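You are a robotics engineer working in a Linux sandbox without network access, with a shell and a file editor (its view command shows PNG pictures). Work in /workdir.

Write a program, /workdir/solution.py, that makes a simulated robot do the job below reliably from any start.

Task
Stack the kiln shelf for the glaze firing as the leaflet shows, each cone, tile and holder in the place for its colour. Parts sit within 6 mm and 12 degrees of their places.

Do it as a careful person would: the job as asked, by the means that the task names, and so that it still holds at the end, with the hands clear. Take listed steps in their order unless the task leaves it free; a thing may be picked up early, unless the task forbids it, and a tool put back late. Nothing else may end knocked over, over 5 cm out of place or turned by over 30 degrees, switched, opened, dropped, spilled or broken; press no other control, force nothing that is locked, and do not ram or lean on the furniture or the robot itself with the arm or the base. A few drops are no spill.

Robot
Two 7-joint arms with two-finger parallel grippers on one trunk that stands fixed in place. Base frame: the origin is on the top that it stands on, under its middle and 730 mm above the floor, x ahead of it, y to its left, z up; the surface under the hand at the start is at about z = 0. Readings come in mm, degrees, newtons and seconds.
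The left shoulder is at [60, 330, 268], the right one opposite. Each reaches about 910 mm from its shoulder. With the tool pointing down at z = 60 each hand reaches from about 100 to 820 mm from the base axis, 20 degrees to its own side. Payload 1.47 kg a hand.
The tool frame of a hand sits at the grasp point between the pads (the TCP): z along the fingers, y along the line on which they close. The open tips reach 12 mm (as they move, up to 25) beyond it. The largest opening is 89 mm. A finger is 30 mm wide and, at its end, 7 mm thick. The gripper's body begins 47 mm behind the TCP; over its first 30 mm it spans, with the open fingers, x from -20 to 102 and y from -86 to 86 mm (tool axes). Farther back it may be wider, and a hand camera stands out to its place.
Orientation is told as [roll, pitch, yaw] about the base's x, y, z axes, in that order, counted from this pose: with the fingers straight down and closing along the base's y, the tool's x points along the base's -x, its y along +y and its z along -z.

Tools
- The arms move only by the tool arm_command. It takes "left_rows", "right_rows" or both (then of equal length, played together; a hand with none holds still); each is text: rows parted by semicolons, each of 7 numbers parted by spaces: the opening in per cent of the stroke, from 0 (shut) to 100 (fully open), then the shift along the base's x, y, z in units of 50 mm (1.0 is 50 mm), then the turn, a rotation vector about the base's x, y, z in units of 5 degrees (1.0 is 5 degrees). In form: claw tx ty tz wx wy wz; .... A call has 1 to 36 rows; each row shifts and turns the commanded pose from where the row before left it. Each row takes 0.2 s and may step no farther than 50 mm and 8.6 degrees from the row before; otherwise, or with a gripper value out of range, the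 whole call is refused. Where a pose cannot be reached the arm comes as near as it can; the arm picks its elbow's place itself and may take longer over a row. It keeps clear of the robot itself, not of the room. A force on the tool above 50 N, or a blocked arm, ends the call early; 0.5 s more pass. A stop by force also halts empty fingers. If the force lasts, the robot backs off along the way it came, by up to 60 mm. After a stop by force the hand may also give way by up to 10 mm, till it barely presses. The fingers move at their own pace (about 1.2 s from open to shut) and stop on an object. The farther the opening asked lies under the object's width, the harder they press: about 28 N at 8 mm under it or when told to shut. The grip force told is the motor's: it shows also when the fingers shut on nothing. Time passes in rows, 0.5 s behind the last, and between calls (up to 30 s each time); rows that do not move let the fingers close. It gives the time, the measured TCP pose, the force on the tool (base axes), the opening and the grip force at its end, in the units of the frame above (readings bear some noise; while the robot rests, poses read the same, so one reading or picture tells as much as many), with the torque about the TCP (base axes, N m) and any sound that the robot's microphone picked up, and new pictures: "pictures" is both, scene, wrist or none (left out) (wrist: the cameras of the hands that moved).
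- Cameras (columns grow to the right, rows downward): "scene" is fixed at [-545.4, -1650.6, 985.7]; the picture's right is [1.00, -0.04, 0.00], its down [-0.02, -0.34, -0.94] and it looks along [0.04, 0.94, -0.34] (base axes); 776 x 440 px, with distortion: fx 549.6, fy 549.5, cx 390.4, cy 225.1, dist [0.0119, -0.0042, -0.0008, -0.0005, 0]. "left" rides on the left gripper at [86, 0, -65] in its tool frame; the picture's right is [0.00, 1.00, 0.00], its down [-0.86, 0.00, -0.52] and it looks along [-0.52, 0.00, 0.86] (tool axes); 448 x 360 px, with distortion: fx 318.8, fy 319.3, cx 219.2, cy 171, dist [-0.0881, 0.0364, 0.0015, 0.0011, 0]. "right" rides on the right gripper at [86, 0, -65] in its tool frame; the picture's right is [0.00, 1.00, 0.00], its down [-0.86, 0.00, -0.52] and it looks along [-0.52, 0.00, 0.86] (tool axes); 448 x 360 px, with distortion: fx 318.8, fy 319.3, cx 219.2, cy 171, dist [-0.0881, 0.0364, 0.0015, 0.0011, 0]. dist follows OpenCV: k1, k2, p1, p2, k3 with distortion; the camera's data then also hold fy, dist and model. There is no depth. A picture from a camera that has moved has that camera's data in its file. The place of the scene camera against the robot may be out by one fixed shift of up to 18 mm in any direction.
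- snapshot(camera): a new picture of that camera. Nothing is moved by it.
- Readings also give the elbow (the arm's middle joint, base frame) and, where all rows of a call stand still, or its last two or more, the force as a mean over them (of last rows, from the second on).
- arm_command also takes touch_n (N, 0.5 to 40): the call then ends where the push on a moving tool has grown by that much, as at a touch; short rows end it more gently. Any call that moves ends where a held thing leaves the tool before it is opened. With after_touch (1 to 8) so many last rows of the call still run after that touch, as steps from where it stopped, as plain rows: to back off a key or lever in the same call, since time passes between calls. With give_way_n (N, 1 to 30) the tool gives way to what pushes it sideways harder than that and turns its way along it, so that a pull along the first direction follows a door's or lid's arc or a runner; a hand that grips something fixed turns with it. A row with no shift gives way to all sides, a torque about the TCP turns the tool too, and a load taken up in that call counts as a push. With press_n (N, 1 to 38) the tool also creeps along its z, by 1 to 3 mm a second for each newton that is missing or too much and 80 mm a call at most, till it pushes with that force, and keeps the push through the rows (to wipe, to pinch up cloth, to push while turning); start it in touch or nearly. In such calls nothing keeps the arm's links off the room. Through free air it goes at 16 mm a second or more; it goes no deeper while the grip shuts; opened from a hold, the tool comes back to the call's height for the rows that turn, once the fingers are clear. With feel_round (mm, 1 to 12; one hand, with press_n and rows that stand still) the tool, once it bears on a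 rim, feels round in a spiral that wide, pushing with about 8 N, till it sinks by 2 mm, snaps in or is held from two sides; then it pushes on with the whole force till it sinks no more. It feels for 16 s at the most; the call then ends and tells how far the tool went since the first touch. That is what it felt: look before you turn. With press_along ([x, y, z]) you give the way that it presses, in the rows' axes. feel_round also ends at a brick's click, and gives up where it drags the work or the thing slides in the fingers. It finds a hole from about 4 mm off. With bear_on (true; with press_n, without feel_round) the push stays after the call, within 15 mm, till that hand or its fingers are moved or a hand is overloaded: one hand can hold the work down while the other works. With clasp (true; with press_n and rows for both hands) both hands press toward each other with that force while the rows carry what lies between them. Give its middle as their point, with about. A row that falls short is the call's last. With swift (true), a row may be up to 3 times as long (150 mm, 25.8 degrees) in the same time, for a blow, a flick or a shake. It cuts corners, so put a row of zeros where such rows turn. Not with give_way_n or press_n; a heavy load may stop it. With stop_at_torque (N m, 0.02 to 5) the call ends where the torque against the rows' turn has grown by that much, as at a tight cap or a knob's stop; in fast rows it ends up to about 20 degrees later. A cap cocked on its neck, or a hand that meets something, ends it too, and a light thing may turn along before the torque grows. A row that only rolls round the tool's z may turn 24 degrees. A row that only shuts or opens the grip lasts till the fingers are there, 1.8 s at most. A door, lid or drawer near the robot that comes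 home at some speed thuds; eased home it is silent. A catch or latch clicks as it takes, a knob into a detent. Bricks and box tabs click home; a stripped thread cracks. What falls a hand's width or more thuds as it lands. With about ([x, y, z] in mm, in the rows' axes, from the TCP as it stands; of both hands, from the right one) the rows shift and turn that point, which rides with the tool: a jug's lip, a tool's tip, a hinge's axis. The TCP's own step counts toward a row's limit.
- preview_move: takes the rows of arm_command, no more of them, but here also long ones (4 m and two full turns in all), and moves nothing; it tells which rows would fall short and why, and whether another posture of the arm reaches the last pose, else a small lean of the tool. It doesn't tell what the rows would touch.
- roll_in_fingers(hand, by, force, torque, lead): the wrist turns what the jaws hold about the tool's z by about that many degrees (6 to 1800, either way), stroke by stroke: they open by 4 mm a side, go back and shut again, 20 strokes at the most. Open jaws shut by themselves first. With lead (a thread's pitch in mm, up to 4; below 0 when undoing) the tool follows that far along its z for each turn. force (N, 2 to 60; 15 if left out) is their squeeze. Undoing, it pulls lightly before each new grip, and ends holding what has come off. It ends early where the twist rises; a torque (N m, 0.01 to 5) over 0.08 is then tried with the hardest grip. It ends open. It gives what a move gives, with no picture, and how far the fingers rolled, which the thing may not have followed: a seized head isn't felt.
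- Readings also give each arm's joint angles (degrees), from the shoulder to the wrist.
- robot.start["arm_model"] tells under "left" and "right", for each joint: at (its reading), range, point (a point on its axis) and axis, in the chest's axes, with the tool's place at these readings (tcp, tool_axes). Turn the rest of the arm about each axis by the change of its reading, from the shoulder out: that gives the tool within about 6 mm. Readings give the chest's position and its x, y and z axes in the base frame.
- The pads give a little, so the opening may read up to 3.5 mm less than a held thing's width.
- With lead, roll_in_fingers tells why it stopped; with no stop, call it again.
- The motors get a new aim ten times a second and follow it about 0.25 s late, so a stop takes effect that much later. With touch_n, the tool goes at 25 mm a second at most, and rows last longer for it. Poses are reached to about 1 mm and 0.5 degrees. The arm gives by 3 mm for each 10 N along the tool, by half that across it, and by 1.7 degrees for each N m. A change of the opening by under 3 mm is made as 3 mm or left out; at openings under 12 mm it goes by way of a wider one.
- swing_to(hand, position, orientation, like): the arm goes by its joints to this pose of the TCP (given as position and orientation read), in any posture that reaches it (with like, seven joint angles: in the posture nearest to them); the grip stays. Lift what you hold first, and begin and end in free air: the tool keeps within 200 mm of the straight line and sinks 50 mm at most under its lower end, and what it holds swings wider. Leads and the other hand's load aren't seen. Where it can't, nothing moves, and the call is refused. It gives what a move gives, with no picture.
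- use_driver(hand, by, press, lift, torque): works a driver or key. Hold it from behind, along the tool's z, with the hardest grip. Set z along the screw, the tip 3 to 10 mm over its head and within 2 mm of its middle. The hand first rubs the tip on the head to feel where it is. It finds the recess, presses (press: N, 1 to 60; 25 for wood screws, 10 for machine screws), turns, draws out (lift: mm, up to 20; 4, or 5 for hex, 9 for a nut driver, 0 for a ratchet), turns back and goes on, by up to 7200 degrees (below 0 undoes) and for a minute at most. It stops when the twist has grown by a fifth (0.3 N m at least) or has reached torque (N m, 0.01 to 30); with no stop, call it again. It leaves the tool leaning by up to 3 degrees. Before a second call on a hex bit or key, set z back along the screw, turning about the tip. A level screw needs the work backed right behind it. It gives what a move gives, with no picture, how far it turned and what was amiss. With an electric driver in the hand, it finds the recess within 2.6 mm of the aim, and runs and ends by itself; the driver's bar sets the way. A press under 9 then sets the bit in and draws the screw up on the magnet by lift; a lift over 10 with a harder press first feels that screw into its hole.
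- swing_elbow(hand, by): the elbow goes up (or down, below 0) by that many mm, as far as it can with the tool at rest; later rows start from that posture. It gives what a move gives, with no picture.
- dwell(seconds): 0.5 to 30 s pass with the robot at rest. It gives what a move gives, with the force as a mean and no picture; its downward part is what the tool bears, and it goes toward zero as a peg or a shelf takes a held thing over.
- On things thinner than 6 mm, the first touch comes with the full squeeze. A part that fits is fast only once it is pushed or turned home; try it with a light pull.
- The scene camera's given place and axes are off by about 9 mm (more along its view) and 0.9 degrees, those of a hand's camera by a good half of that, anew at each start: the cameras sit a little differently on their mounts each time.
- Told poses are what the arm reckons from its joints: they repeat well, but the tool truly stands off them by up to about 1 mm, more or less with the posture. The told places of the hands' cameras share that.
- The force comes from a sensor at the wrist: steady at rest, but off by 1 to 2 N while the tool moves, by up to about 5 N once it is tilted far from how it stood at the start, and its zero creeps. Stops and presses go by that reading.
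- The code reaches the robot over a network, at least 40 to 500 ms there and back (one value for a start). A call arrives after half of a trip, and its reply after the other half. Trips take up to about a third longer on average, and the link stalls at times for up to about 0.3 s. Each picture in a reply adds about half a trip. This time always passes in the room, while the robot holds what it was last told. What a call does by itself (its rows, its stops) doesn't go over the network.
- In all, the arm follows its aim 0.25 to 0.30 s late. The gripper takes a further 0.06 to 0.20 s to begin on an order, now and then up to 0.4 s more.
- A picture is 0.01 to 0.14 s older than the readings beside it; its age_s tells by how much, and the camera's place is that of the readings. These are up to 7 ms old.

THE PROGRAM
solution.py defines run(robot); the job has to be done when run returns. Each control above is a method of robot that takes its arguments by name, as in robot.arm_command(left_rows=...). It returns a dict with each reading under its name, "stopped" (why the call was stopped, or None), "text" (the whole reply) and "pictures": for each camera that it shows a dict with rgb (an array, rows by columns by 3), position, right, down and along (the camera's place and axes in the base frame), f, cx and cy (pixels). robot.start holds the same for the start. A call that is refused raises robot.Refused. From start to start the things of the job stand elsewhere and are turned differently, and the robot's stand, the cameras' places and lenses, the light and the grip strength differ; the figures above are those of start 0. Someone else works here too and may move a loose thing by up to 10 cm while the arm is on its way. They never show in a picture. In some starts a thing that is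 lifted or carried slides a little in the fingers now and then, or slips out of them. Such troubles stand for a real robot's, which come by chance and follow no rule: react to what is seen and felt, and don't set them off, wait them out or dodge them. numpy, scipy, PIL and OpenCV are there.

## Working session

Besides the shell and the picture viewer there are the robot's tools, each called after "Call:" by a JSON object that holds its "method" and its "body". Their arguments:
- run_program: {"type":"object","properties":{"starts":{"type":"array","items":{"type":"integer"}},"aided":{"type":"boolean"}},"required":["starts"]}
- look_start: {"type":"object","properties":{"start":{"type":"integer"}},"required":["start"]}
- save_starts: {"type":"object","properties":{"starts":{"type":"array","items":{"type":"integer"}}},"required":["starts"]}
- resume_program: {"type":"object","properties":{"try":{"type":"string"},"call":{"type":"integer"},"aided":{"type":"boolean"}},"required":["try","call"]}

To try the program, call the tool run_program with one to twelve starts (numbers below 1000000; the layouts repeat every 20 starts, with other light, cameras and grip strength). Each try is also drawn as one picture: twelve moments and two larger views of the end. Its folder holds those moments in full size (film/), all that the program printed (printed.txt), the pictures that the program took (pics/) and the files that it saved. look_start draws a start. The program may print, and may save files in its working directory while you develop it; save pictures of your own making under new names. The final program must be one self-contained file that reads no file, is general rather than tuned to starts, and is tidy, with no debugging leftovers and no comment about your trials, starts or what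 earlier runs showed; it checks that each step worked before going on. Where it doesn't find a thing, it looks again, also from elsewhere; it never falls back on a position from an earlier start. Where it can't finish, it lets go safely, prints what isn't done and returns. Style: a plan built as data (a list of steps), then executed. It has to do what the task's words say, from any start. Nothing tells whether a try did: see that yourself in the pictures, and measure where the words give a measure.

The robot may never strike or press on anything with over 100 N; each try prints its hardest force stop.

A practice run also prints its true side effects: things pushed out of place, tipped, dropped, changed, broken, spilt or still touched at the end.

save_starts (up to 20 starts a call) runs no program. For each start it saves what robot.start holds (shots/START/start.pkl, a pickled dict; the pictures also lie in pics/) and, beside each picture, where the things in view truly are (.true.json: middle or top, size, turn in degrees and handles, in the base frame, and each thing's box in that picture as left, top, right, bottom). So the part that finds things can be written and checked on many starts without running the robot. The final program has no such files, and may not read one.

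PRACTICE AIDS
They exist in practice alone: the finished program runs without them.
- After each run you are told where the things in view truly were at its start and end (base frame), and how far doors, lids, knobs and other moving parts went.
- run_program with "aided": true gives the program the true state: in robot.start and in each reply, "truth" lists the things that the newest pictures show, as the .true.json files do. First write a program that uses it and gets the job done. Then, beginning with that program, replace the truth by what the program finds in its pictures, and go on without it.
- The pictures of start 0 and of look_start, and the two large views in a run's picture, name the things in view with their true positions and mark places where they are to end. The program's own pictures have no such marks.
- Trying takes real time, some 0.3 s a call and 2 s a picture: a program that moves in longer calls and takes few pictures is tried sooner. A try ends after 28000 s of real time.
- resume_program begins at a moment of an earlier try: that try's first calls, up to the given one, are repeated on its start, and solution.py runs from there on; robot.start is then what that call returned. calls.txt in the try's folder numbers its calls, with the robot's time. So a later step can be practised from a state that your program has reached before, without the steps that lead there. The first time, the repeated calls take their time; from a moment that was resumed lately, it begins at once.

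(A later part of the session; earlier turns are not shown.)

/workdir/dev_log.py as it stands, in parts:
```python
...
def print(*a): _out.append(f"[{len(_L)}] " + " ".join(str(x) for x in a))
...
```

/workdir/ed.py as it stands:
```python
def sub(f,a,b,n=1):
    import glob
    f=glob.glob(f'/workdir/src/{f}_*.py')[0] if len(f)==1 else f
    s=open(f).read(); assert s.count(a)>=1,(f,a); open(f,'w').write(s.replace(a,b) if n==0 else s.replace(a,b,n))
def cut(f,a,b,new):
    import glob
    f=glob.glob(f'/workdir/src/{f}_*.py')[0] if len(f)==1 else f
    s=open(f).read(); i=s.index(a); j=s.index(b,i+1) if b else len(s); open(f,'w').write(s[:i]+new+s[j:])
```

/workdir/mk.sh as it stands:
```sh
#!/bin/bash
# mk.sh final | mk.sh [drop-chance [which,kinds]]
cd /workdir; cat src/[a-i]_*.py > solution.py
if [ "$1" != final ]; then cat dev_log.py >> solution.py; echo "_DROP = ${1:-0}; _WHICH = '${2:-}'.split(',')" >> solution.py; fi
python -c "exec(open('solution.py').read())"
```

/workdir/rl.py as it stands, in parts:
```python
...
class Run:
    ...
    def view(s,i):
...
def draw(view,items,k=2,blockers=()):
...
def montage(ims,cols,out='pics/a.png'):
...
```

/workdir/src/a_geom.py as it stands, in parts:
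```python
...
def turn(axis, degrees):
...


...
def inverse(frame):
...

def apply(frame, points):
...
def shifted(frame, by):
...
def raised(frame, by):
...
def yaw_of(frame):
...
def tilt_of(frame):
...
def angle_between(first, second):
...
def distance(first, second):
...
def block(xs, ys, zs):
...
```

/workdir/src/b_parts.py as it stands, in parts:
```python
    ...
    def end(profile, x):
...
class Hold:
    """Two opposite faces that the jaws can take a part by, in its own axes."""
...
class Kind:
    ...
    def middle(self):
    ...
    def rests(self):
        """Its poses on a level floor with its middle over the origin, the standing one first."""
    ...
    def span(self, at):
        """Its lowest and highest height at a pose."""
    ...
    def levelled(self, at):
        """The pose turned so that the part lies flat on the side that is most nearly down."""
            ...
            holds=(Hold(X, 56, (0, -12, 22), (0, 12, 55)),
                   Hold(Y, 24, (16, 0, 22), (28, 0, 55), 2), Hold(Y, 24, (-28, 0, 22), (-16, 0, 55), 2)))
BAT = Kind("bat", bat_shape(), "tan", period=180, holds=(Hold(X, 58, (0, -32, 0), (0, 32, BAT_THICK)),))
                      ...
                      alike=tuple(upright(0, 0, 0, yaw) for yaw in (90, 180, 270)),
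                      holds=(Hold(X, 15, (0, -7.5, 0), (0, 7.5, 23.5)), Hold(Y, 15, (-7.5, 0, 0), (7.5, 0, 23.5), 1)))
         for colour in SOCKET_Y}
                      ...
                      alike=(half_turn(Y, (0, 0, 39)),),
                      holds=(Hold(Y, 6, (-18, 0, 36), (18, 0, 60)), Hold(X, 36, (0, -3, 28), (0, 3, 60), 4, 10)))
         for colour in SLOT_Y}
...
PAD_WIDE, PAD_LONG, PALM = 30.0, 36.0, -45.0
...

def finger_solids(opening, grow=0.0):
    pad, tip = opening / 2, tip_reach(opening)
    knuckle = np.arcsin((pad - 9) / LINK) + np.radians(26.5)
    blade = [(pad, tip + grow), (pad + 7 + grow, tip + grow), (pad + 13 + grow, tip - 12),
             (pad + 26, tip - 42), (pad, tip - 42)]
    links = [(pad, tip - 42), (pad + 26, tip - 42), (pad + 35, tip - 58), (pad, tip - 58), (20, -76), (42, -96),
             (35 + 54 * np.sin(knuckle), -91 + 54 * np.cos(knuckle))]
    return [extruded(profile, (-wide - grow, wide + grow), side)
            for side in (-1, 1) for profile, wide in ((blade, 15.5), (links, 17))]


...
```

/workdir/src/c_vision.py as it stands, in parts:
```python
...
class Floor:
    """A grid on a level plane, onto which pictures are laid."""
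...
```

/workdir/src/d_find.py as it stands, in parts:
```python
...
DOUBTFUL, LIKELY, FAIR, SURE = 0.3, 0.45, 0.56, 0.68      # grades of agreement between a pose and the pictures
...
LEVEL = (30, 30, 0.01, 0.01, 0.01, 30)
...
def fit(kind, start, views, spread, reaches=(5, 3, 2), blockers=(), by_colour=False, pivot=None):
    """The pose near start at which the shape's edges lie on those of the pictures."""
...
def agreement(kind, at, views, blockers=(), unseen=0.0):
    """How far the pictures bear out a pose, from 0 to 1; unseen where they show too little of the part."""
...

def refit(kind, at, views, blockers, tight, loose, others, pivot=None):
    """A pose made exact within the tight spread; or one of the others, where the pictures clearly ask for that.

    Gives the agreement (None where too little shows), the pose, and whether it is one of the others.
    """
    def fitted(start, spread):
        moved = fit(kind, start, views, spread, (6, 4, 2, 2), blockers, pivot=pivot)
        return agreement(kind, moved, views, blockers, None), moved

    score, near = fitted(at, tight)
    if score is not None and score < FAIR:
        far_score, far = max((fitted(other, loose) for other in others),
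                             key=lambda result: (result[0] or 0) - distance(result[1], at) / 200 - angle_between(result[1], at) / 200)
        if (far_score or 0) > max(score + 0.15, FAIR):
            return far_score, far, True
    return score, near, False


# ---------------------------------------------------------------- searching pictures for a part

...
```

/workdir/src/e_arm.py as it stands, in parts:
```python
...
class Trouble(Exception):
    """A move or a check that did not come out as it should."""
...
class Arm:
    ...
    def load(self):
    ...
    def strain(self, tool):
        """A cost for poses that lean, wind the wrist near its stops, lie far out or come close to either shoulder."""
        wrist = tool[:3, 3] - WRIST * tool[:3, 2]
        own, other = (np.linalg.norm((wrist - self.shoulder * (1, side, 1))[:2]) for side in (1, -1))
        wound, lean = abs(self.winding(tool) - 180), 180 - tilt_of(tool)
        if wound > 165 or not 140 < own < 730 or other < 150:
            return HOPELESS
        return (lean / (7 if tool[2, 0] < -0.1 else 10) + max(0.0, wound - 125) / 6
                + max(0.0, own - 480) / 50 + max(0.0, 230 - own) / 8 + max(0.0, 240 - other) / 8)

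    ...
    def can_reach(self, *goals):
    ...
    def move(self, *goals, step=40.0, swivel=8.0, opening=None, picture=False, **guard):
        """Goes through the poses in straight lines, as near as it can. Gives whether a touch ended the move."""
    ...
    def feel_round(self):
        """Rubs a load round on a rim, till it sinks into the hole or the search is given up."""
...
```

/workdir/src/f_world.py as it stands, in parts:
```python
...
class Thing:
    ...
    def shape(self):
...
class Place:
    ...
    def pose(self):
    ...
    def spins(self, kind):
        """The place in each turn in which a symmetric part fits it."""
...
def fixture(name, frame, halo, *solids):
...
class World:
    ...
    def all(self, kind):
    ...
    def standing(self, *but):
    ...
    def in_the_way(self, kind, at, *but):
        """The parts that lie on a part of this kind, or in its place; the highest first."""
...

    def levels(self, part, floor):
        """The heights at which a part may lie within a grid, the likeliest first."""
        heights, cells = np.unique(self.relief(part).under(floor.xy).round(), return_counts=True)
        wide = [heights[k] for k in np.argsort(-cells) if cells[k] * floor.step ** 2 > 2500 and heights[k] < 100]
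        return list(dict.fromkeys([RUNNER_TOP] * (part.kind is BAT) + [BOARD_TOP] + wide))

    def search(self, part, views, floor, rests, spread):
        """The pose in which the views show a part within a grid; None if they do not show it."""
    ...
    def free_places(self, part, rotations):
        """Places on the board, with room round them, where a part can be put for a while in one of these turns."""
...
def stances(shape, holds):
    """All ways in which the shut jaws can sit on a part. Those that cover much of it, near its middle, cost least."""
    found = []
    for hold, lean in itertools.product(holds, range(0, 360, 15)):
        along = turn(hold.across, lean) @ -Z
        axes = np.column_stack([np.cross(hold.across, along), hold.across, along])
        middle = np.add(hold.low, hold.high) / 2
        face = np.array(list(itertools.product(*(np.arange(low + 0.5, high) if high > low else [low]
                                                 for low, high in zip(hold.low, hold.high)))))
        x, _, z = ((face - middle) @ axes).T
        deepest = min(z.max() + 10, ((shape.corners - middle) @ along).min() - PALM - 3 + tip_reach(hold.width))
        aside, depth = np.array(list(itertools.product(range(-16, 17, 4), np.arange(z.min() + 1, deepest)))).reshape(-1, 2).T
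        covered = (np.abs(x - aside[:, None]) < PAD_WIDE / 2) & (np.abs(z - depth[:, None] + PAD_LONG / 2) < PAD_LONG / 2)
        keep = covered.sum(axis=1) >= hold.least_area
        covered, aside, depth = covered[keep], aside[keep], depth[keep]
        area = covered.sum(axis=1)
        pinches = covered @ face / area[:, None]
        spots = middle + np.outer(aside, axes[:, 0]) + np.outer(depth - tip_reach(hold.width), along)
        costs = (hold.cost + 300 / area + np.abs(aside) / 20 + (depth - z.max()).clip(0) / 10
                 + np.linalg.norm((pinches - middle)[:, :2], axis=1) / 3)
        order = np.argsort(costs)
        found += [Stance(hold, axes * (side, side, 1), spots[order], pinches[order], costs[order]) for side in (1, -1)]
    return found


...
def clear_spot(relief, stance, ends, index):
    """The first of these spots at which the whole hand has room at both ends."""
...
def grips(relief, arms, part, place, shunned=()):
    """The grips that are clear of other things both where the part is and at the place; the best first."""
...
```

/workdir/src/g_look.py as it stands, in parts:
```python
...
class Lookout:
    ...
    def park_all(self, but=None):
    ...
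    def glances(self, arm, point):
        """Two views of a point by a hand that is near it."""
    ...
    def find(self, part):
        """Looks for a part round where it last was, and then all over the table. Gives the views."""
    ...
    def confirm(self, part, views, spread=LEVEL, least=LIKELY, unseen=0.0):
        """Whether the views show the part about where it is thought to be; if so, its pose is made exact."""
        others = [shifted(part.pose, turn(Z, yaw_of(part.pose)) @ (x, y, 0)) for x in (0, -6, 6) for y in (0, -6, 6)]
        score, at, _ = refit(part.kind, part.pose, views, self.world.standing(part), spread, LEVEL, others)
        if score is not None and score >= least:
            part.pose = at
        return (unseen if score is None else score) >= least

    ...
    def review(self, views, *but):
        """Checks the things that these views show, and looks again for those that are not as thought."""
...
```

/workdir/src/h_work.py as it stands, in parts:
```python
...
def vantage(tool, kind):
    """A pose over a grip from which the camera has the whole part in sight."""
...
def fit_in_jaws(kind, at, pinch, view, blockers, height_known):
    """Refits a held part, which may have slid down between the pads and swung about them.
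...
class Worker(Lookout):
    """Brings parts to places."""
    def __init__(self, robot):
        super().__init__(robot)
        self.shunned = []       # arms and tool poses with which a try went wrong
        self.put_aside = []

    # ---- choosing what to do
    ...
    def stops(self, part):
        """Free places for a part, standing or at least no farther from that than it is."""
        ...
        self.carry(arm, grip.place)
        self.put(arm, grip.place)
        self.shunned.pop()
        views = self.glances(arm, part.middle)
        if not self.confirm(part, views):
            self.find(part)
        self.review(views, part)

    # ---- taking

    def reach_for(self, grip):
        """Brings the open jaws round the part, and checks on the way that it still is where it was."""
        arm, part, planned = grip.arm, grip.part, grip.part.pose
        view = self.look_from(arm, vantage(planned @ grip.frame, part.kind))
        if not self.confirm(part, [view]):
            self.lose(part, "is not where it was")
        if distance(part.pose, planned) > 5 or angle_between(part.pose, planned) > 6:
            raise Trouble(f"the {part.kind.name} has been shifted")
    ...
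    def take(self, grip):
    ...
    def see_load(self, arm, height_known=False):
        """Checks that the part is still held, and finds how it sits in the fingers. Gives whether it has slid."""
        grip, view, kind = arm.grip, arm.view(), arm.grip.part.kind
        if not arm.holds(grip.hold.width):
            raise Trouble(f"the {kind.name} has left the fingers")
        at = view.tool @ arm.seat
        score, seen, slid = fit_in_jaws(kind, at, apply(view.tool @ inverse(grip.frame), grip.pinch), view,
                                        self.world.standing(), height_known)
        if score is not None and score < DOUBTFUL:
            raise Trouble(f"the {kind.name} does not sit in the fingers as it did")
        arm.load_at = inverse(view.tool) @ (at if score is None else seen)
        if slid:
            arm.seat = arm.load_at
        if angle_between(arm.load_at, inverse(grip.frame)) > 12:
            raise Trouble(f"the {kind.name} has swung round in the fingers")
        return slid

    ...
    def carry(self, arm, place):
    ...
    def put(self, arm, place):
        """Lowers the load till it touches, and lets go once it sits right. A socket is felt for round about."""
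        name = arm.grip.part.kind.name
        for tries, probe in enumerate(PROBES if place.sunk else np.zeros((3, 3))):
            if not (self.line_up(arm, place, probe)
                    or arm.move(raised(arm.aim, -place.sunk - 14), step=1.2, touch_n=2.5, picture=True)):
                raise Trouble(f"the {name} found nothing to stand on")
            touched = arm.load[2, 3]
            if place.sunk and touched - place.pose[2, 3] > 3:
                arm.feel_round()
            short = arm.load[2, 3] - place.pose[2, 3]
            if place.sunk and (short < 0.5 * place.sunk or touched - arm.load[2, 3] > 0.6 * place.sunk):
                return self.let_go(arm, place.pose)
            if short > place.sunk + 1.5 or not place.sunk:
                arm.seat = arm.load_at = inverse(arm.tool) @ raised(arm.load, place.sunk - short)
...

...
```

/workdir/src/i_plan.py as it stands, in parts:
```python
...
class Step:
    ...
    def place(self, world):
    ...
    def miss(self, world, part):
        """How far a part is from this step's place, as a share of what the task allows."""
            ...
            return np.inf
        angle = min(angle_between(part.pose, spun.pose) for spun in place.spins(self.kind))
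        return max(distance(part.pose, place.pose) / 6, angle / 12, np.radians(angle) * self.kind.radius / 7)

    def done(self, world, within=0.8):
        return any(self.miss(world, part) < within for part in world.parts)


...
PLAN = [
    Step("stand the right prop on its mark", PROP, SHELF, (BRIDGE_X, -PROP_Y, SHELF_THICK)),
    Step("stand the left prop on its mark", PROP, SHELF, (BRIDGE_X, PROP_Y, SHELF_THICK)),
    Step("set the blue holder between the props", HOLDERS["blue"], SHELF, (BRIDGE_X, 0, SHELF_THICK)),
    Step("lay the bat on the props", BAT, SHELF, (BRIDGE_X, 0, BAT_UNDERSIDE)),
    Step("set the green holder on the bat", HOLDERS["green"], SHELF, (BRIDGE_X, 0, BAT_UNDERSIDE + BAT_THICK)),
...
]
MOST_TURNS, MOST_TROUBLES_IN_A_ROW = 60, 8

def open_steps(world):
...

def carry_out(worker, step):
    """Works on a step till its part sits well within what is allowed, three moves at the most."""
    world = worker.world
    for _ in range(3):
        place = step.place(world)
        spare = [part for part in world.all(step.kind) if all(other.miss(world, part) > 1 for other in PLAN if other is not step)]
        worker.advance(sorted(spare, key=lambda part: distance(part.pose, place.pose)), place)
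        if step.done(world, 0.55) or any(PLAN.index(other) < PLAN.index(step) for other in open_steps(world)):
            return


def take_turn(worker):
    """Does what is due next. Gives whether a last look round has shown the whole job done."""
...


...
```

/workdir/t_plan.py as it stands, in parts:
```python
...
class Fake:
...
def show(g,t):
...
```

```bash
cd /workdir && python - <<'E'
from ed import *
cut('h',"        at = view.tool @ arm.seat\n","        if slid:\n","""        score, seen, slid = fit_in_jaws(kind, view.tool @ arm.seat, apply(view.tool @ inverse(grip.frame), grip.pinch),
                                        view, self.world.standing(), height_known)
        if score < DOUBTFUL:
            raise Trouble(f"the {kind.name} does not sit in the fingers as it did")
        arm.load_at = inverse(view.tool) @ seen
""")
sub('h',"""            if place.sunk and touched - place.pose[2, 3] > 3:
                arm.feel_round()
""","""            if place.sunk and touched - place.pose[2, 3] > 3:
                arm.move(raised(arm.aim, -place.sunk - 3), step=1.2, touch_n=3, picture=True)
                if touched - arm.load[2, 3] < 3:
                    arm.feel_round()
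""")
cut('d','def refit(','# ---------------------------------------------------------------- searching','''def refit(kind, at, views, blockers, spread):
    """The agreement (None where too little shows) and the pose, made exact; a little aside if the pictures clearly ask for that."""
    def fitted(start, allowed):
        moved = fit(kind, start, views, allowed, (6, 4, 2, 2), blockers)
        return agreement(kind, moved, views, blockers, None), moved

    score, near = fitted(at, spread)
    if score is not None and score < FAIR:
        aside = [fitted(shifted(at, turn(Z, yaw_of(at)) @ (x, y, 0)), LEVEL) for x in (0, -6, 6) for y in (0, -6, 6)]
        far_score, far = max(aside, key=lambda result: (result[0] or 0) - (distance(result[1], at) + angle_between(result[1], at)) / 200)
        if (far_score or 0) > max(score + 0.15, FAIR):
            return far_score, far
    return score, near


''')
cut('g',"        others = [shifted(part.pose, turn(Z, yaw_of","        if score is not None and score >= least","        score, at = refit(part.kind, part.pose, views, self.world.standing(part), spread)\n")
sub('e',"max(0.0, 230 - own) / 8","max(0.0, 240 - own) / 4")
E
cat > sw.py <<'E'
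from rl import *
from t_plan import Fake, show
def state(run, call, nth=0, after=True):
    R=Run(run); S=pickle.load(open(f'runs/{run}/search.pkl','rb')); s=[x for x in S if x['call']==call][nth]
    w=Worker(Fake(R.start)); w.world=World(s['shelf'],[a.shoulder for a in w.arms])
    for p,at in zip(w.world.parts,s['poses']): p.pose=at
    for name,at in s['racks']:
        if name=='rack': w.world.fixtures.append(fixture("rack", at, 1.0, block((-25, 25), (-10, 10), (0, 11))))
        else: w.world.fixtures.append(fixture("runners", at, 1.0,*(block((-33, 33), (y - 10, y + 10), (-10, 0)) for y in (-55, 55))))
    part=w.world.parts[s['part']]; part.last=s['last']; part.pose=s['at'] if after else None
    lo,hi,st=s['floor']
    return R,w,part,s,[R.view(c) for c in s['views']],Floor(lo,hi+st/2,st)
E
sed -n '/^\[3[2-6][0-9]\]/p' runs/022_start2/dev.txt | cut -c1-170 | head -30; python - <<'E'
from sw import *
R,w,part,s,views,floor=state('022_start2',345)
print(part.kind.name,part.pose)
montage([draw(v,[(part.kind,part.pose)],1.3) for v in views[:4]],2)
E
```

```text
[321]   confirm yellow cone True 0.85 err [-0.3  0.7  0.2] -0.9 tilt 0/0
[321]   load shelf 0.78 err [-0.5  0.5  0. ] 0.0 tilt 0/0
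[324] GRIP pink cone right w 15 yaw -91 -90 lean 0 0 to [298.  -6.  33.] open 35.0 35.0 cost 7.5 cpu 37
[325]   confirm pink cone True 0.84 err [0.1 0.4 0. ] -1.0 tilt 0/0
[330]   load 0.8 w 15.2 [-0.4 -0.1 -0.3] 0.2 err [ 0.2 -0.1 -0.3] -0.0 tilt 0/0
[332]   load 0.82 w 15.2 [-0.3  0.  -0.2] 0.2 err [-0.4 -0.  -0.2] -0.0 tilt 0/0
[332] INJECTED DROP at row 2
[333] Trouble: the right arm stopped: the held thing left the tool (injected)
[345] search pink cone (np.float64(0.74), [278.0, -238.0, 19.0], 96, 90) err [ 0.5  0.2 -0.5] 92.3 tilt 90/90
[345]   load shelf 0.84 err [-0.5  0.5  0. ] 0.0 tilt 0/0
[347] GRIP yellow cone left w 15 yaw 90 90 lean 0 0 to [302. 103.  12.] open 35.0 35.0 cost 1.8 cpu 48
[348]   confirm yellow cone True 0.85 err [-0.6  0.3  0.2] -0.1 tilt 0/0
[353]   load 0.87 w 14.8 [-0.2  0.5 -0.7] 0.2 err [-0.7  0.5  0.8] 0.1 tilt 0/0
[355]   load 0.86 w 14.8 [-0.4  0.8 -0.7] 0.1 err [-0.6  0.2  0.5] 0.1 tilt 0/0
[356]   load 0.86 w 14.8 [-0.3  0.6 -0.6] 0.1 err [-0.3  0.4  0.6] 0.1 tilt 0/0
[356]   load 0.86 w 14.8 [-0.3  0.6 -0.6] 0.1 err [-0.3  0.4  0.6] 0.1 tilt 0/0
[357]   load 0.85 w 14.8 [-0.4  0.6 -0.7] 0.2 err [-1.   0.1  0.3] 0.1 tilt 0/0
[358]   load 0.84 w 14.8 [-0.7  0.6 -0.4] 0.4 err [-0.6  1.3  0. ] 0.1 tilt 0/0
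[358]   let go [0. 0. 0.]
[362]   confirm yellow cone True 0.81 err [-0.8  0.8  0. ] -0.5 tilt 0/0
[362]   load shelf 0.84 err [-0.5  0.5  0. ] 0.0 tilt 0/0
[364] GRIP yellow cone left w 15 yaw 90 90 lean 0 0 to [297. -38.  33.] open 35.0 35.0 cost 1.8 cpu 50
[365]   confirm yellow cone True 0.85 err [-0.8  1.   0. ] 0.4 tilt 0/0
pink cone [[  -0.     -0.99    0.11  274.87]
 [  -0.     -0.11   -0.99 -205.04]
 [   1.     -0.     -0.     19.5 ]
 [   0.      0.      0.      1.  ]]
```

View /workdir/pics/a.png

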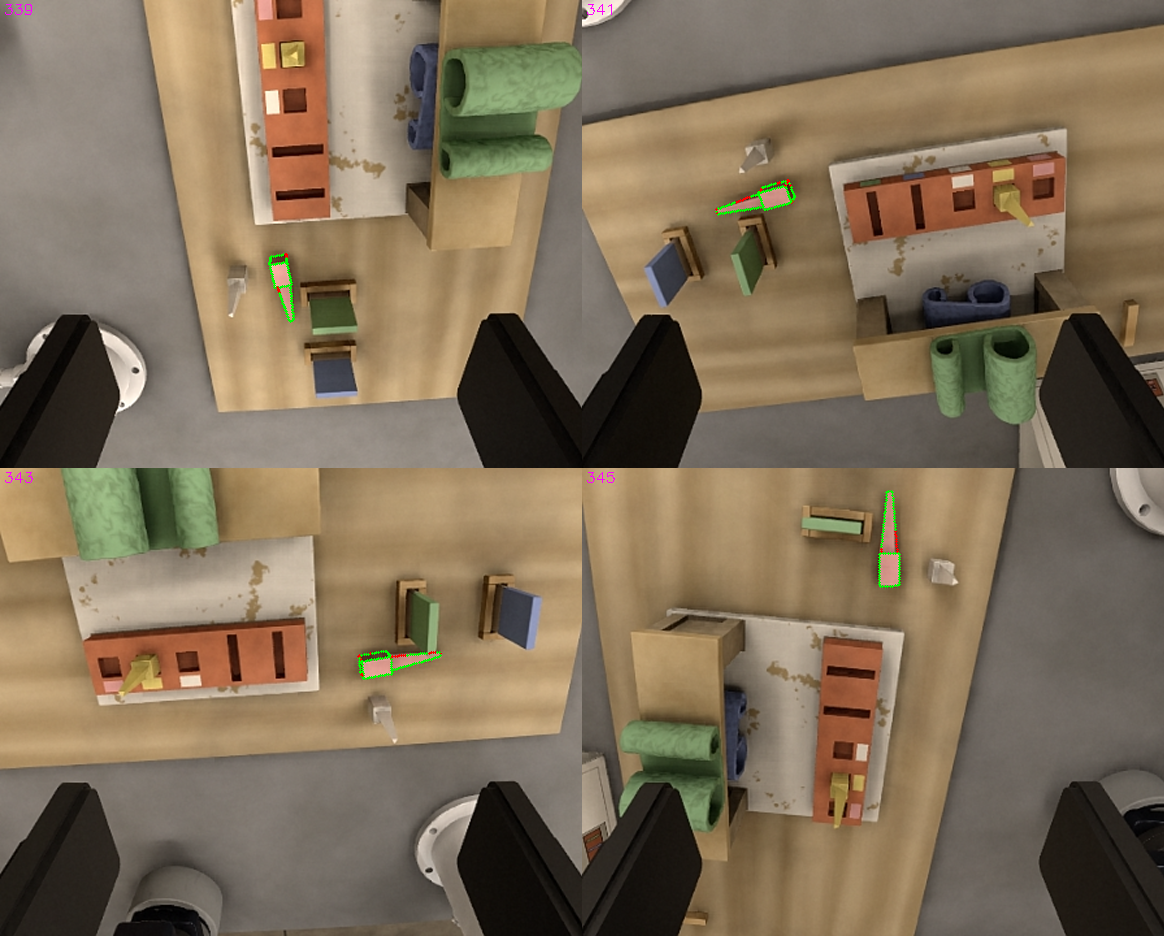

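```bash
cd /workdir && cat > t_c.py <<'E'
from sw import *
R,w,part,s,views,floor=state('022_start2',345)
step=[x for x in PLAN if x.kind is part.kind][0]; place=step.place(w.world)
for but in ([],['white cone'],['green tile'],['white cone','green tile']):
    o=[p for p in w.world.parts if p.kind.name in but]
    relief=w.world.relief(part,*o); print('without',but)
    t=time.time(); show(next(grips(relief,w.arms,part,place),None),t)
    t=time.time()
    G=[g for stop in w.stops(part) for g in itertools.islice(grips(relief,w.arms,part,stop),1)]
    for tl in (0,90):
        g=sorted([g for g in G if abs(tilt_of(g.place.pose)-tl)<5],key=lambda g:g.cost); print('   ',tl,len(g),end=' '); show(g[0] if g else None,t)
E
python t_c.py
```

```text
without []
  none 0.1
    0 0   none 2.2
    90 16 pink cone     right w 15 yaw 96 96 lean 45 45 tip [ 5.6  0.  17.5] to [ 415. -316.   20.] 90 open 23.0 35.0 cost 13.6 s 2.2
without ['white cone']
  none 0.0
    0 0   none 1.3
    90 32 pink cone     right w 15 yaw 96 96 lean 0 0 tip [-5.   0.  11.8] to [ 419. -236.   20.] 90 open 35.0 35.0 cost 2.6 s 1.3
without ['green tile']
  none 0.0
    0 0   none 2.2
    90 16 pink cone     right w 15 yaw 96 96 lean 45 45 tip [ 5.6  0.  17.5] to [ 415. -316.   20.] 90 open 23.0 35.0 cost 13.6 s 2.2
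without ['white cone', 'green tile']
  none 0.0
    0 0   none 1.4
    90 32 pink cone     right w 15 yaw 96 96 lean 0 0 tip [-5.   0.  11.8] to [ 419. -236.   20.] 90 open 35.0 35.0 cost 2.6 s 1.4
```

```bash
cd /workdir && cat > t_c.py <<'E'
from sw import *
R,w,part,s,views,floor=state('022_start2',345)
o=[p for p in w.world.parts if p.kind.name in ['white cone','green tile','blue tile']]
relief=w.world.relief(part,*o)
stops=[s for s in w.stops(part) if tilt_of(s.pose)<5]; print(len(stops))
stop=stops[8]; print(stop.pose)
for stance in stances(part.shape,part.kind.holds):
    ends=part.pose,stop.pose
    downs = [-end[2, :3] @ stance.axes for end in ends]
    if any(down[2] < -0.05 or abs(down[1]) > 0.55 for down in downs): continue
    room = np.min([relief.room(apply(end, stance.tips)) for end in ends], axis=0)
    index=np.flatnonzero(room>=1)
    print(np.round(downs,2).tolist(),len(stance.spots),len(index),len(index) and clear_spot(relief,stance,ends,index),len(index) and [[round(a.strain(e@pose(stance.spots[index[0]],stance.axes))) for e in ends] for a in w.arms])
E
python t_c.py
```

```text
32
[[   0.     -1.      0.    422.47]
 [   1.      0.      0.   -268.54]
 [   0.      0.      1.     12.  ]
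 [   0.      0.      0.      1.  ]]
[[1.0, 0.0, -0.0], [0.0, 0.0, 1.0]] 162 28 None [[150, 4], [13, 0]]
[[-1.0, -0.0, -0.0], [0.0, 0.0, 1.0]] 162 28 None [[150, 8], [9, 0]]
[[0.97, 0.0, 0.26], [-0.26, 0.0, 0.97]] 176 19 None [[150, 5], [11, 2]]
[[-0.97, -0.0, 0.26], [0.26, 0.0, 0.97]] 176 19 None [[150, 9], [8, 2]]
[[0.87, 0.0, 0.5], [-0.5, 0.0, 0.87]] 222 6 None [[150, 5], [9, 3]]
[[-0.87, -0.0, 0.5], [0.5, 0.0, 0.87]] 222 6 None [[150, 10], [6, 4]]
[[0.71, 0.0, 0.71], [-0.71, 0.0, 0.71]] 242 1 None [[150, 6], [6, 4]]
[[-0.71, -0.0, 0.71], [0.71, 0.0, 0.71]] 242 1 None [[150, 11], [5, 6]]
[[0.5, 0.0, 0.87], [-0.87, 0.0, 0.5]] 232 0 0 0
[[-0.5, -0.0, 0.87], [0.87, 0.0, 0.5]] 232 0 0 0
[[0.26, 0.0, 0.97], [-0.97, 0.0, 0.26]] 214 1 None [[7, 8], [5, 8]]
[[-0.26, -0.0, 0.97], [0.97, 0.0, 0.26]] 214 1 None [[13, 15], [5, 11]]
[[0.0, 0.0, 1.0], [-1.0, 0.0, 0.0]] 187 0 0 0
[[-0.0, -0.0, 1.0], [1.0, 0.0, 0.0]] 187 0 0 0
```

```bash
cd /workdir && python - <<'E'
from ed import *
cut('h',"        self.put_aside = []\n","    # ---- taking\n",'''        self.to_clear = []      # parts that are to be put on a free place, the last first

    # ---- choosing what to do

    def reaches(self, grip):
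        start, end, kind = grip.part.pose @ grip.frame, grip.place.pose @ grip.frame, grip.part.kind
        return grip.arm.can_reach(vantage(start, kind), start, raised(start, 40), raised(end, 60), end, raised(end, 90))

    def grips_aside(self, part, relief):
        """Grips that bring a part to a free place, standing or at least no farther from that than it is."""
        lying = [rest for rest in part.kind.rests[1:] if tilt_of(rest) < tilt_of(part.pose) - 45]
        lying += [part.kind.levelled(part.pose)] * int(tilt_of(part.pose) > 45)
        stops = self.world.free_places(part, [turn(Z, yaw) @ at[:3, :3] for at in [pose()] + lying for yaw in range(0, 360, 45)])
        options = [grip for stop in stops for grip in itertools.islice(grips(relief, self.arms, part, stop, self.shunned), 2)]
        return sorted(options, key=lambda grip: grip.cost + tilt_of(grip.place.pose) / 3)

    def routes(self, part, place, moves, relief):
        """Chains of so many grips that bring a part to a place by way of free ones; the better ones first."""
        if moves == 1:
            return ([grip] for grip in grips(relief, self.arms, part, place, self.shunned))
        firsts = self.grips_aside(part, relief)[:None if moves == 2 else 12]
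        chains = ([first] + rest for first in firsts
                  for rest in itertools.islice(self.routes(Thing(part.kind, first.place.pose), place, moves - 1, relief), 2))
        return sorted(chains if moves == 2 else itertools.islice(chains, 8), key=lambda chain: sum(grip.cost for grip in chain))

    def first_in_reach(self, chains):
        reaches = functools.lru_cache(maxsize=None)(self.reaches)
        return next((chain[0] for chain in itertools.islice(chains, 30) if all(map(reaches, chain))), None)

    def grip_to_clear(self):
        """A grip that puts the next part aside, or first what lies on it or keeps the hand from it."""
        while True:
            part = self.to_clear[-1]
            others = self.world.in_the_way(part.kind, part.pose, part)
            grip = not others and self.first_in_reach([grip] for grip in self.grips_aside(part, self.world.relief(part)))
            if grip:
                return grip
            others = [other for other in others or self.world.neighbours(part) if other not in self.to_clear]
            if not others:
                self.to_clear.clear()
                raise Trouble(f"no hand gets at the {part.kind.name}")
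            self.to_clear.append(others[0])

    def next_grip(self, parts, place):
        """A grip that brings one of these parts toward a place, or makes way for that."""
        world, part = self.world, parts[0]
        hindering = world.in_the_way(part.kind, part.pose, part) + world.in_the_way(part.kind, place.pose, part)
        if not self.to_clear:
            for moves, each in itertools.product(() if hindering else (1, 2, 3), parts):
                grip = self.first_in_reach(self.routes(each, place, moves, world.relief(each)))
                if grip:
                    return grip
            self.to_clear.append((hindering or parts)[0])
        return self.grip_to_clear()

    def advance(self, parts, place):
        """Makes one move toward having one of these parts at a place. Gives the part that was moved."""
        self.park_all()
        grip = self.next_grip(parts, place)
        arm, part = grip.arm, grip.part
        self.shunned.append((arm, part.pose @ grip.frame))
        self.reach_for(grip)
        self.take(grip)
        self.carry(arm, grip.place)
        self.put(arm, grip.place)
        self.shunned.pop()
        self.to_clear = [other for other in self.to_clear if other is not part]
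        views = self.glances(arm, part.middle)
        if not self.confirm(part, views):
            self.find(part)
        self.review(views, part)
        return part

''')
sub('f','''    def levels(self, part, floor):''','''    def neighbours(self, part):
        """The parts that stand up near one, the nearest first."""
        apart = {other: np.linalg.norm(apply(other.pose, other.shape.cloud)[:, :2] - part.middle[:2], axis=1).min()
                 for other in self.standing(part) if other.kind.span(other.pose)[1] > part.middle[2]}
        return sorted((other for other in apart if apart[other] < 70 + part.kind.radius), key=apart.get)

    def levels(self, part, floor):''')
sub('f',"along = turn(hold.across, lean) @ -Z","along = turn(hold.across, lean) @ np.roll(hold.across, 1)")
sub('f',"range(-16, 17, 4), np.arange(z.min() + 1, deepest)","range(-18, 19, 2), np.arange(z.min() + 1, deepest)")
sub('b',"""def finger_solids(opening, grow=0.0):""","""def finger_solids(opening, grow=0.0):""")
sub('b',"((blade, 15.5), (links, 17))","((blade, PAD_WIDE / 2), (links, 17))")
sub('b',"Hold(Y, 24, (-28, 0, 22), (-16, 0, 55), 2)))","Hold(Y, 24, (-28, 0, 22), (-16, 0, 55), 2),\n                   Hold(Z, 55, (-28, -8, 27.5), (28, 8, 27.5), 4)))")
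sub('b',"Hold(Y, 15, (-7.5, 0, 0), (7.5, 0, 23.5), 1)))","Hold(Y, 15, (-7.5, 0, 0), (7.5, 0, 23.5), 1),\n                             Hold(Z, 66, (-4, -4, 33), (4, 4, 33), 12, 64)))")
sub('b',"Hold(X, 36, (0, -3, 28), (0, 3, 60), 4, 10)))","Hold(X, 36, (0, -3, 28), (0, 3, 60), 4, 10),\n                             Hold(Z, 60, (-18, -3, 30), (18, 3, 30), 8)))")
cut('i',"        angle = min(angle_between(part.pose, spun.pose)","    def done(",'''        goal = min((spun.pose for spun in place.spins(self.kind)), key=lambda at: angle_between(at, part.pose))
        middle, *corners = np.linalg.norm(apply(part.pose - goal, [self.kind.middle, *self.kind.shape.corners]), axis=1)
        return max(middle / 6, angle_between(part.pose, goal) / 12, max(corners) / 9)

''')
cut('i','def carry_out(','def take_turn','''def carry_out(worker, step):
    """Works on a step till its part sits well within what is allowed, or has been moved three times."""
    world, moves = worker.world, 0
    for _ in range(MOST_MOVES):
        place = step.place(world)
        spare = [part for part in world.all(step.kind) if all(other.miss(world, part) > 1 for other in PLAN if other is not step)]
        moves += worker.advance(sorted(spare, key=lambda part: distance(part.pose, place.pose)), place) in spare
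        if moves == 3 or step.done(world, 0.55) or any(PLAN.index(other) < PLAN.index(step) for other in open_steps(world)):
            return


''')
sub('i',"MOST_TURNS, MOST_TROUBLES_IN_A_ROW = 60, 8","MOST_TURNS, MOST_MOVES, MOST_TROUBLES_IN_A_ROW = 50, 8, 8")
E
cat >> sw.py <<'E'
def play(w, step, n=6):
    for _ in range(n):
        if step.done(w.world) and not w.to_clear: return True
        t=time.time(); place=step.place(w.world)
        spare=[p for p in w.world.all(step.kind) if all(o.miss(w.world,p)>1 for o in PLAN if o is not step)]
        try: g=w.next_grip(sorted(spare,key=lambda p:distance(p.pose,place.pose)),place)
        except Trouble as e: print('  TROUBLE',e,round(time.time()-t)); return False
        show(g,t); g.part.pose=g.place.pose; w.to_clear=[o for o in w.to_clear if o is not g.part]
    return step.done(w.world)
E
cat > t_c.py <<'E'
from sw import *
R,w,part,s,views,floor=state('022_start2',345)
step=[x for x in PLAN if x.kind is part.kind][0]
play(w,step)
E
python t_c.py
```

```text
pink cone     right w 66 yaw -174 -174 lean 0 0 tip [-4.5  0.  33. ] to [ 415. -316.   20.] 90 open 86.0 86.0 cost 17.5 s 43.1
pink cone     right w 15 yaw -84 180 lean 75 -15 tip [9.5 0.  8.4] to [ 418. -349.   12.] 0 open 35.0 35.0 cost 14.0 s 8.2
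pink cone     right w 15 yaw -90 -90 lean 0 0 tip [ 0.  -0.  11.5] to [298.  -6.  33.] 0 open 35.0 35.0 cost 1.8 s 0.1
```

```bash
cd /workdir && ./mk.sh 0.7 cone,tile
```

```text
(no output)
```

Call:
{"method": "run_program", "body": {"starts": [1013,1014,1016,1017], "aided": true}}

```text
start 1013: the program ran to its end; ended at 948 s after 372 calls; force stops 0; side effects: none; picture: runs/024_start1013/film.png
truly, at the start (base frame, mm): kiln prop middle [329.0, 269.0, 40.0], turned -132.0 degrees; kiln prop middle [379.0, 349.0, 40.0], turned -91.0 degrees; narrow kiln bat middle [463.0, 340.0, 27.0], turned -90.0 degrees; test setter middle [199.0, 345.0, 21.0], turned -55.0 degrees; pink witness cone middle [238.0, -80.0, 45.0], turned -90.0 degrees; yellow witness cone middle [238.0, -140.0, 45.0], turned -90.0 degrees; white witness cone middle [238.0, -20.0, 45.0], turned -90.0 degrees; pale blue glaze tile middle [318.0, -115.0, 42.0], turned -90.0 degrees; unfired blue phone holder middle [491.0, -83.0, 32.0], turned -19.0 degrees; pale green glaze tile middle [318.0, -45.0, 42.0], turned -90.0 degrees; unfired green phone holder middle [473.0, -179.0, 32.0], turned 80.0 degrees; marked kiln shelf middle [353.0, 125.0, 18.0], turned -90.0 degrees; kiln load ware board middle [353.0, 125.0, 11.0], turned -90.0 degrees; glaze load leaflet middle [629.0, 393.0, 133.0], turned -90.0 degrees
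truly, at the end (base frame, mm): kiln prop middle [413.0, 44.0, 52.0], turned -90.0 degrees; kiln prop middle [413.0, 205.0, 52.0], turned -90.0 degrees; narrow kiln bat middle [412.0, 123.0, 84.0], turned -90.0 degrees; test setter middle [298.0, 126.0, 33.0], turned -90.0 degrees; pink witness cone middle [297.0, 194.0, 66.0], turned -89.0 degrees; yellow witness cone middle [298.0, 163.0, 66.0], turned -90.0 degrees; white witness cone middle [297.0, 131.0, 66.0], turned -90.0 degrees; pale blue glaze tile middle [298.0, 96.0, 61.0], turned 90.0 degrees; unfired blue phone holder middle [413.0, 126.0, 44.0], turned -89.0 degrees; pale green glaze tile middle [297.0, 62.0, 61.0], turned 91.0 degrees; unfired green phone holder middle [413.0, 127.0, 109.0], turned -90.0 degrees; stout former middle [428.0, -549.0, 21.0], turned -90.0 degrees; former rest middle [428.0, -570.0, 6.0], turned -90.0 degrees; black tray middle [238.0, -625.0, 15.0], turned -90.0 degrees; glaze load leaflet middle [629.0, 393.0, 133.0], turned -90.0 degrees
[372] The shelf is stacked.
[372] cpu 71 calls 372 troubles 4

start 1014: the program ran to its end; ended at 875 s after 314 calls; force stops 0; side effects: none; picture: runs/024_start1014/film.png
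truly, at the start (base frame, mm): kiln prop middle [368.0, 188.0, 40.0], turned -80.0 degrees; kiln prop middle [370.0, 322.0, 40.0], turned -62.0 degrees; narrow kiln bat middle [463.0, 240.0, 27.0], turned -90.0 degrees; test setter middle [221.0, 223.0, 21.0], turned -26.0 degrees; white witness cone middle [238.0, -120.0, 45.0], turned -90.0 degrees; pale blue glaze tile middle [318.0, -215.0, 42.0], turned -90.0 degrees; unfired blue phone holder middle [195.0, -52.0, 32.0], turned 152.0 degrees; pale green glaze tile middle [318.0, -145.0, 42.0], turned -90.0 degrees; unfired green phone holder middle [525.0, -151.0, 30.0], turned 31.0 degrees; marked kiln shelf middle [353.0, 25.0, 18.0], turned -90.0 degrees; kiln load ware board middle [353.0, 25.0, 11.0], turned -90.0 degrees; glaze load leaflet middle [628.0, 295.0, 133.0], turned -90.0 degrees
truly, at the end (base frame, mm): kiln prop middle [413.0, -56.0, 52.0], turned 90.0 degrees; kiln prop middle [412.0, 106.0, 52.0], turned -90.0 degrees; narrow kiln bat middle [413.0, 24.0, 84.0], turned 90.0 degrees; test setter middle [299.0, 24.0, 33.0], turned -90.0 degrees; pink witness cone middle [299.0, 92.0, 66.0], turned -90.0 degrees; yellow witness cone middle [300.0, 60.0, 66.0], turned -90.0 degrees; white witness cone middle [298.0, 30.0, 66.0], turned -89.0 degrees; pale blue glaze tile middle [299.0, -6.0, 61.0], turned -90.0 degrees; unfired blue phone holder middle [413.0, 24.0, 44.0], turned -90.0 degrees; pale green glaze tile middle [300.0, -40.0, 61.0], turned -90.0 degrees; unfired green phone holder middle [413.0, 24.0, 109.0], turned -89.0 degrees; stout former middle [428.0, -649.0, 21.0], turned -90.0 degrees; former rest middle [428.0, -670.0, 6.0], turned -90.0 degrees; black tray middle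 [238.0, -725.0, 15.0], turned -90.0 degrees; glaze load leaflet middle [628.0, 295.0, 133.0], turned -90.0 degrees
[314] The shelf is stacked.
[314] cpu 53 calls 314 troubles 2

start 1016: the program ran to its end; ended at 852 s after 326 calls; force stops 0; side effects: none; picture: runs/024_start1016/film.png
truly, at the start (base frame, mm): kiln prop middle [349.0, 148.0, 40.0], turned -32.0 degrees; kiln prop middle [353.0, 257.0, 40.0], turned 16.0 degrees; narrow kiln bat middle [463.0, 190.0, 27.0], turned -90.0 degrees; test setter middle [253.0, 193.0, 21.0], turned -90.0 degrees; pink witness cone middle [238.0, -230.0, 45.0], turned -90.0 degrees; yellow witness cone middle [238.0, -290.0, 45.0], turned -90.0 degrees; white witness cone middle [238.0, -170.0, 45.0], turned -90.0 degrees; pale blue glaze tile middle [318.0, -265.0, 42.0], turned -90.0 degrees; unfired blue phone holder middle [473.0, -215.0, 32.0], turned -102.0 degrees; pale green glaze tile middle [318.0, -195.0, 42.0], turned -90.0 degrees; unfired green phone holder middle [491.0, -353.0, 31.0], turned 26.0 degrees; marked kiln shelf middle [353.0, -25.0, 18.0], turned -90.0 degrees; kiln load ware board middle [353.0, -25.0, 11.0], turned -90.0 degrees; glaze load leaflet middle [628.0, 245.0, 133.0], turned -90.0 degrees; stout former middle [428.0, -699.0, 21.0], turned -90.0 degrees
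truly, at the end (base frame, mm): kiln prop middle [413.0, -105.0, 52.0], turned 90.0 degrees; kiln prop middle [413.0, 55.0, 52.0], turned -90.0 degrees; narrow kiln bat middle [414.0, -23.0, 84.0], turned -90.0 degrees; test setter middle [299.0, -24.0, 33.0], turned -90.0 degrees; pink witness cone middle [299.0, 44.0, 66.0], turned -90.0 degrees; yellow witness cone middle [299.0, 13.0, 66.0], turned -90.0 degrees; white witness cone middle [299.0, -18.0, 66.0], turned -90.0 degrees; pale blue glaze tile middle [299.0, -54.0, 61.0], turned -90.0 degrees; unfired blue phone holder middle [413.0, -24.0, 44.0], turned -90.0 degrees; pale green glaze tile middle [300.0, -88.0, 61.0], turned -90.0 degrees; unfired green phone holder middle [413.0, -26.0, 109.0], turned -89.0 degrees; stout former middle [428.0, -699.0, 21.0], turned -90.0 degrees; former rest middle [428.0, -720.0, 6.0], turned -90.0 degrees
[326] The shelf is stacked.
[326] cpu 45 calls 326 troubles 4

start 1017: the program ran to its end; ended at 1140 s after 409 calls; force stops 0; side effects: none; picture: runs/024_start1017/film.png
truly, at the start (base frame, mm): kiln prop middle [358.0, 170.0, 40.0], turned -90.0 degrees; kiln prop middle [357.0, 307.0, 40.0], turned 31.0 degrees; narrow kiln bat middle [463.0, 240.0, 27.0], turned -90.0 degrees; pink witness cone middle [238.0, -180.0, 45.0], turned -90.0 degrees; yellow witness cone middle [238.0, -240.0, 45.0], turned -90.0 degrees; white witness cone middle [238.0, -120.0, 45.0], turned -90.0 degrees; pale blue glaze tile middle [318.0, -215.0, 42.0], turned -90.0 degrees; unfired blue phone holder middle [383.0, -130.0, 32.0], turned 83.0 degrees; pale green glaze tile middle [318.0, -145.0, 42.0], turned -90.0 degrees; unfired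 green phone holder middle [468.0, -294.0, 32.0], turned -33.0 degrees; marked kiln shelf middle [353.0, 25.0, 18.0], turned -90.0 degrees; kiln load ware board middle [353.0, 25.0, 11.0], turned -90.0 degrees; glaze load leaflet middle [629.0, 289.0, 133.0], turned -90.0 degrees
truly, at the end (base frame, mm): kiln prop middle [413.0, -55.0, 52.0], turned -90.0 degrees; kiln prop middle [414.0, 105.0, 52.0], turned 90.0 degrees; narrow kiln bat middle [413.0, 24.0, 84.0], turned 90.0 degrees; test setter middle [297.0, 24.0, 33.0], turned -90.0 degrees; pink witness cone middle [297.0, 92.0, 66.0], turned -90.0 degrees; yellow witness cone middle [297.0, 62.0, 66.0], turned -90.0 degrees; white witness cone middle [297.0, 31.0, 66.0], turned -90.0 degrees; pale blue glaze tile middle [298.0, -5.0, 61.0], turned -90.0 degrees; unfired blue phone holder middle [412.0, 27.0, 44.0], turned -90.0 degrees; pale green glaze tile middle [297.0, -39.0, 61.0], turned -90.0 degrees; unfired green phone holder middle [412.0, 24.0, 109.0], turned -89.0 degrees; stout former middle [428.0, -649.0, 21.0], turned -90.0 degrees; former rest middle [428.0, -670.0, 6.0], turned -90.0 degrees; black tray middle [238.0, -725.0, 15.0], turned -90.0 degrees; glaze load leaflet middle [629.0, 289.0, 133.0], turned -90.0 degrees
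[409] The shelf is stacked.
[409] cpu 89 calls 409 troubles 4
```

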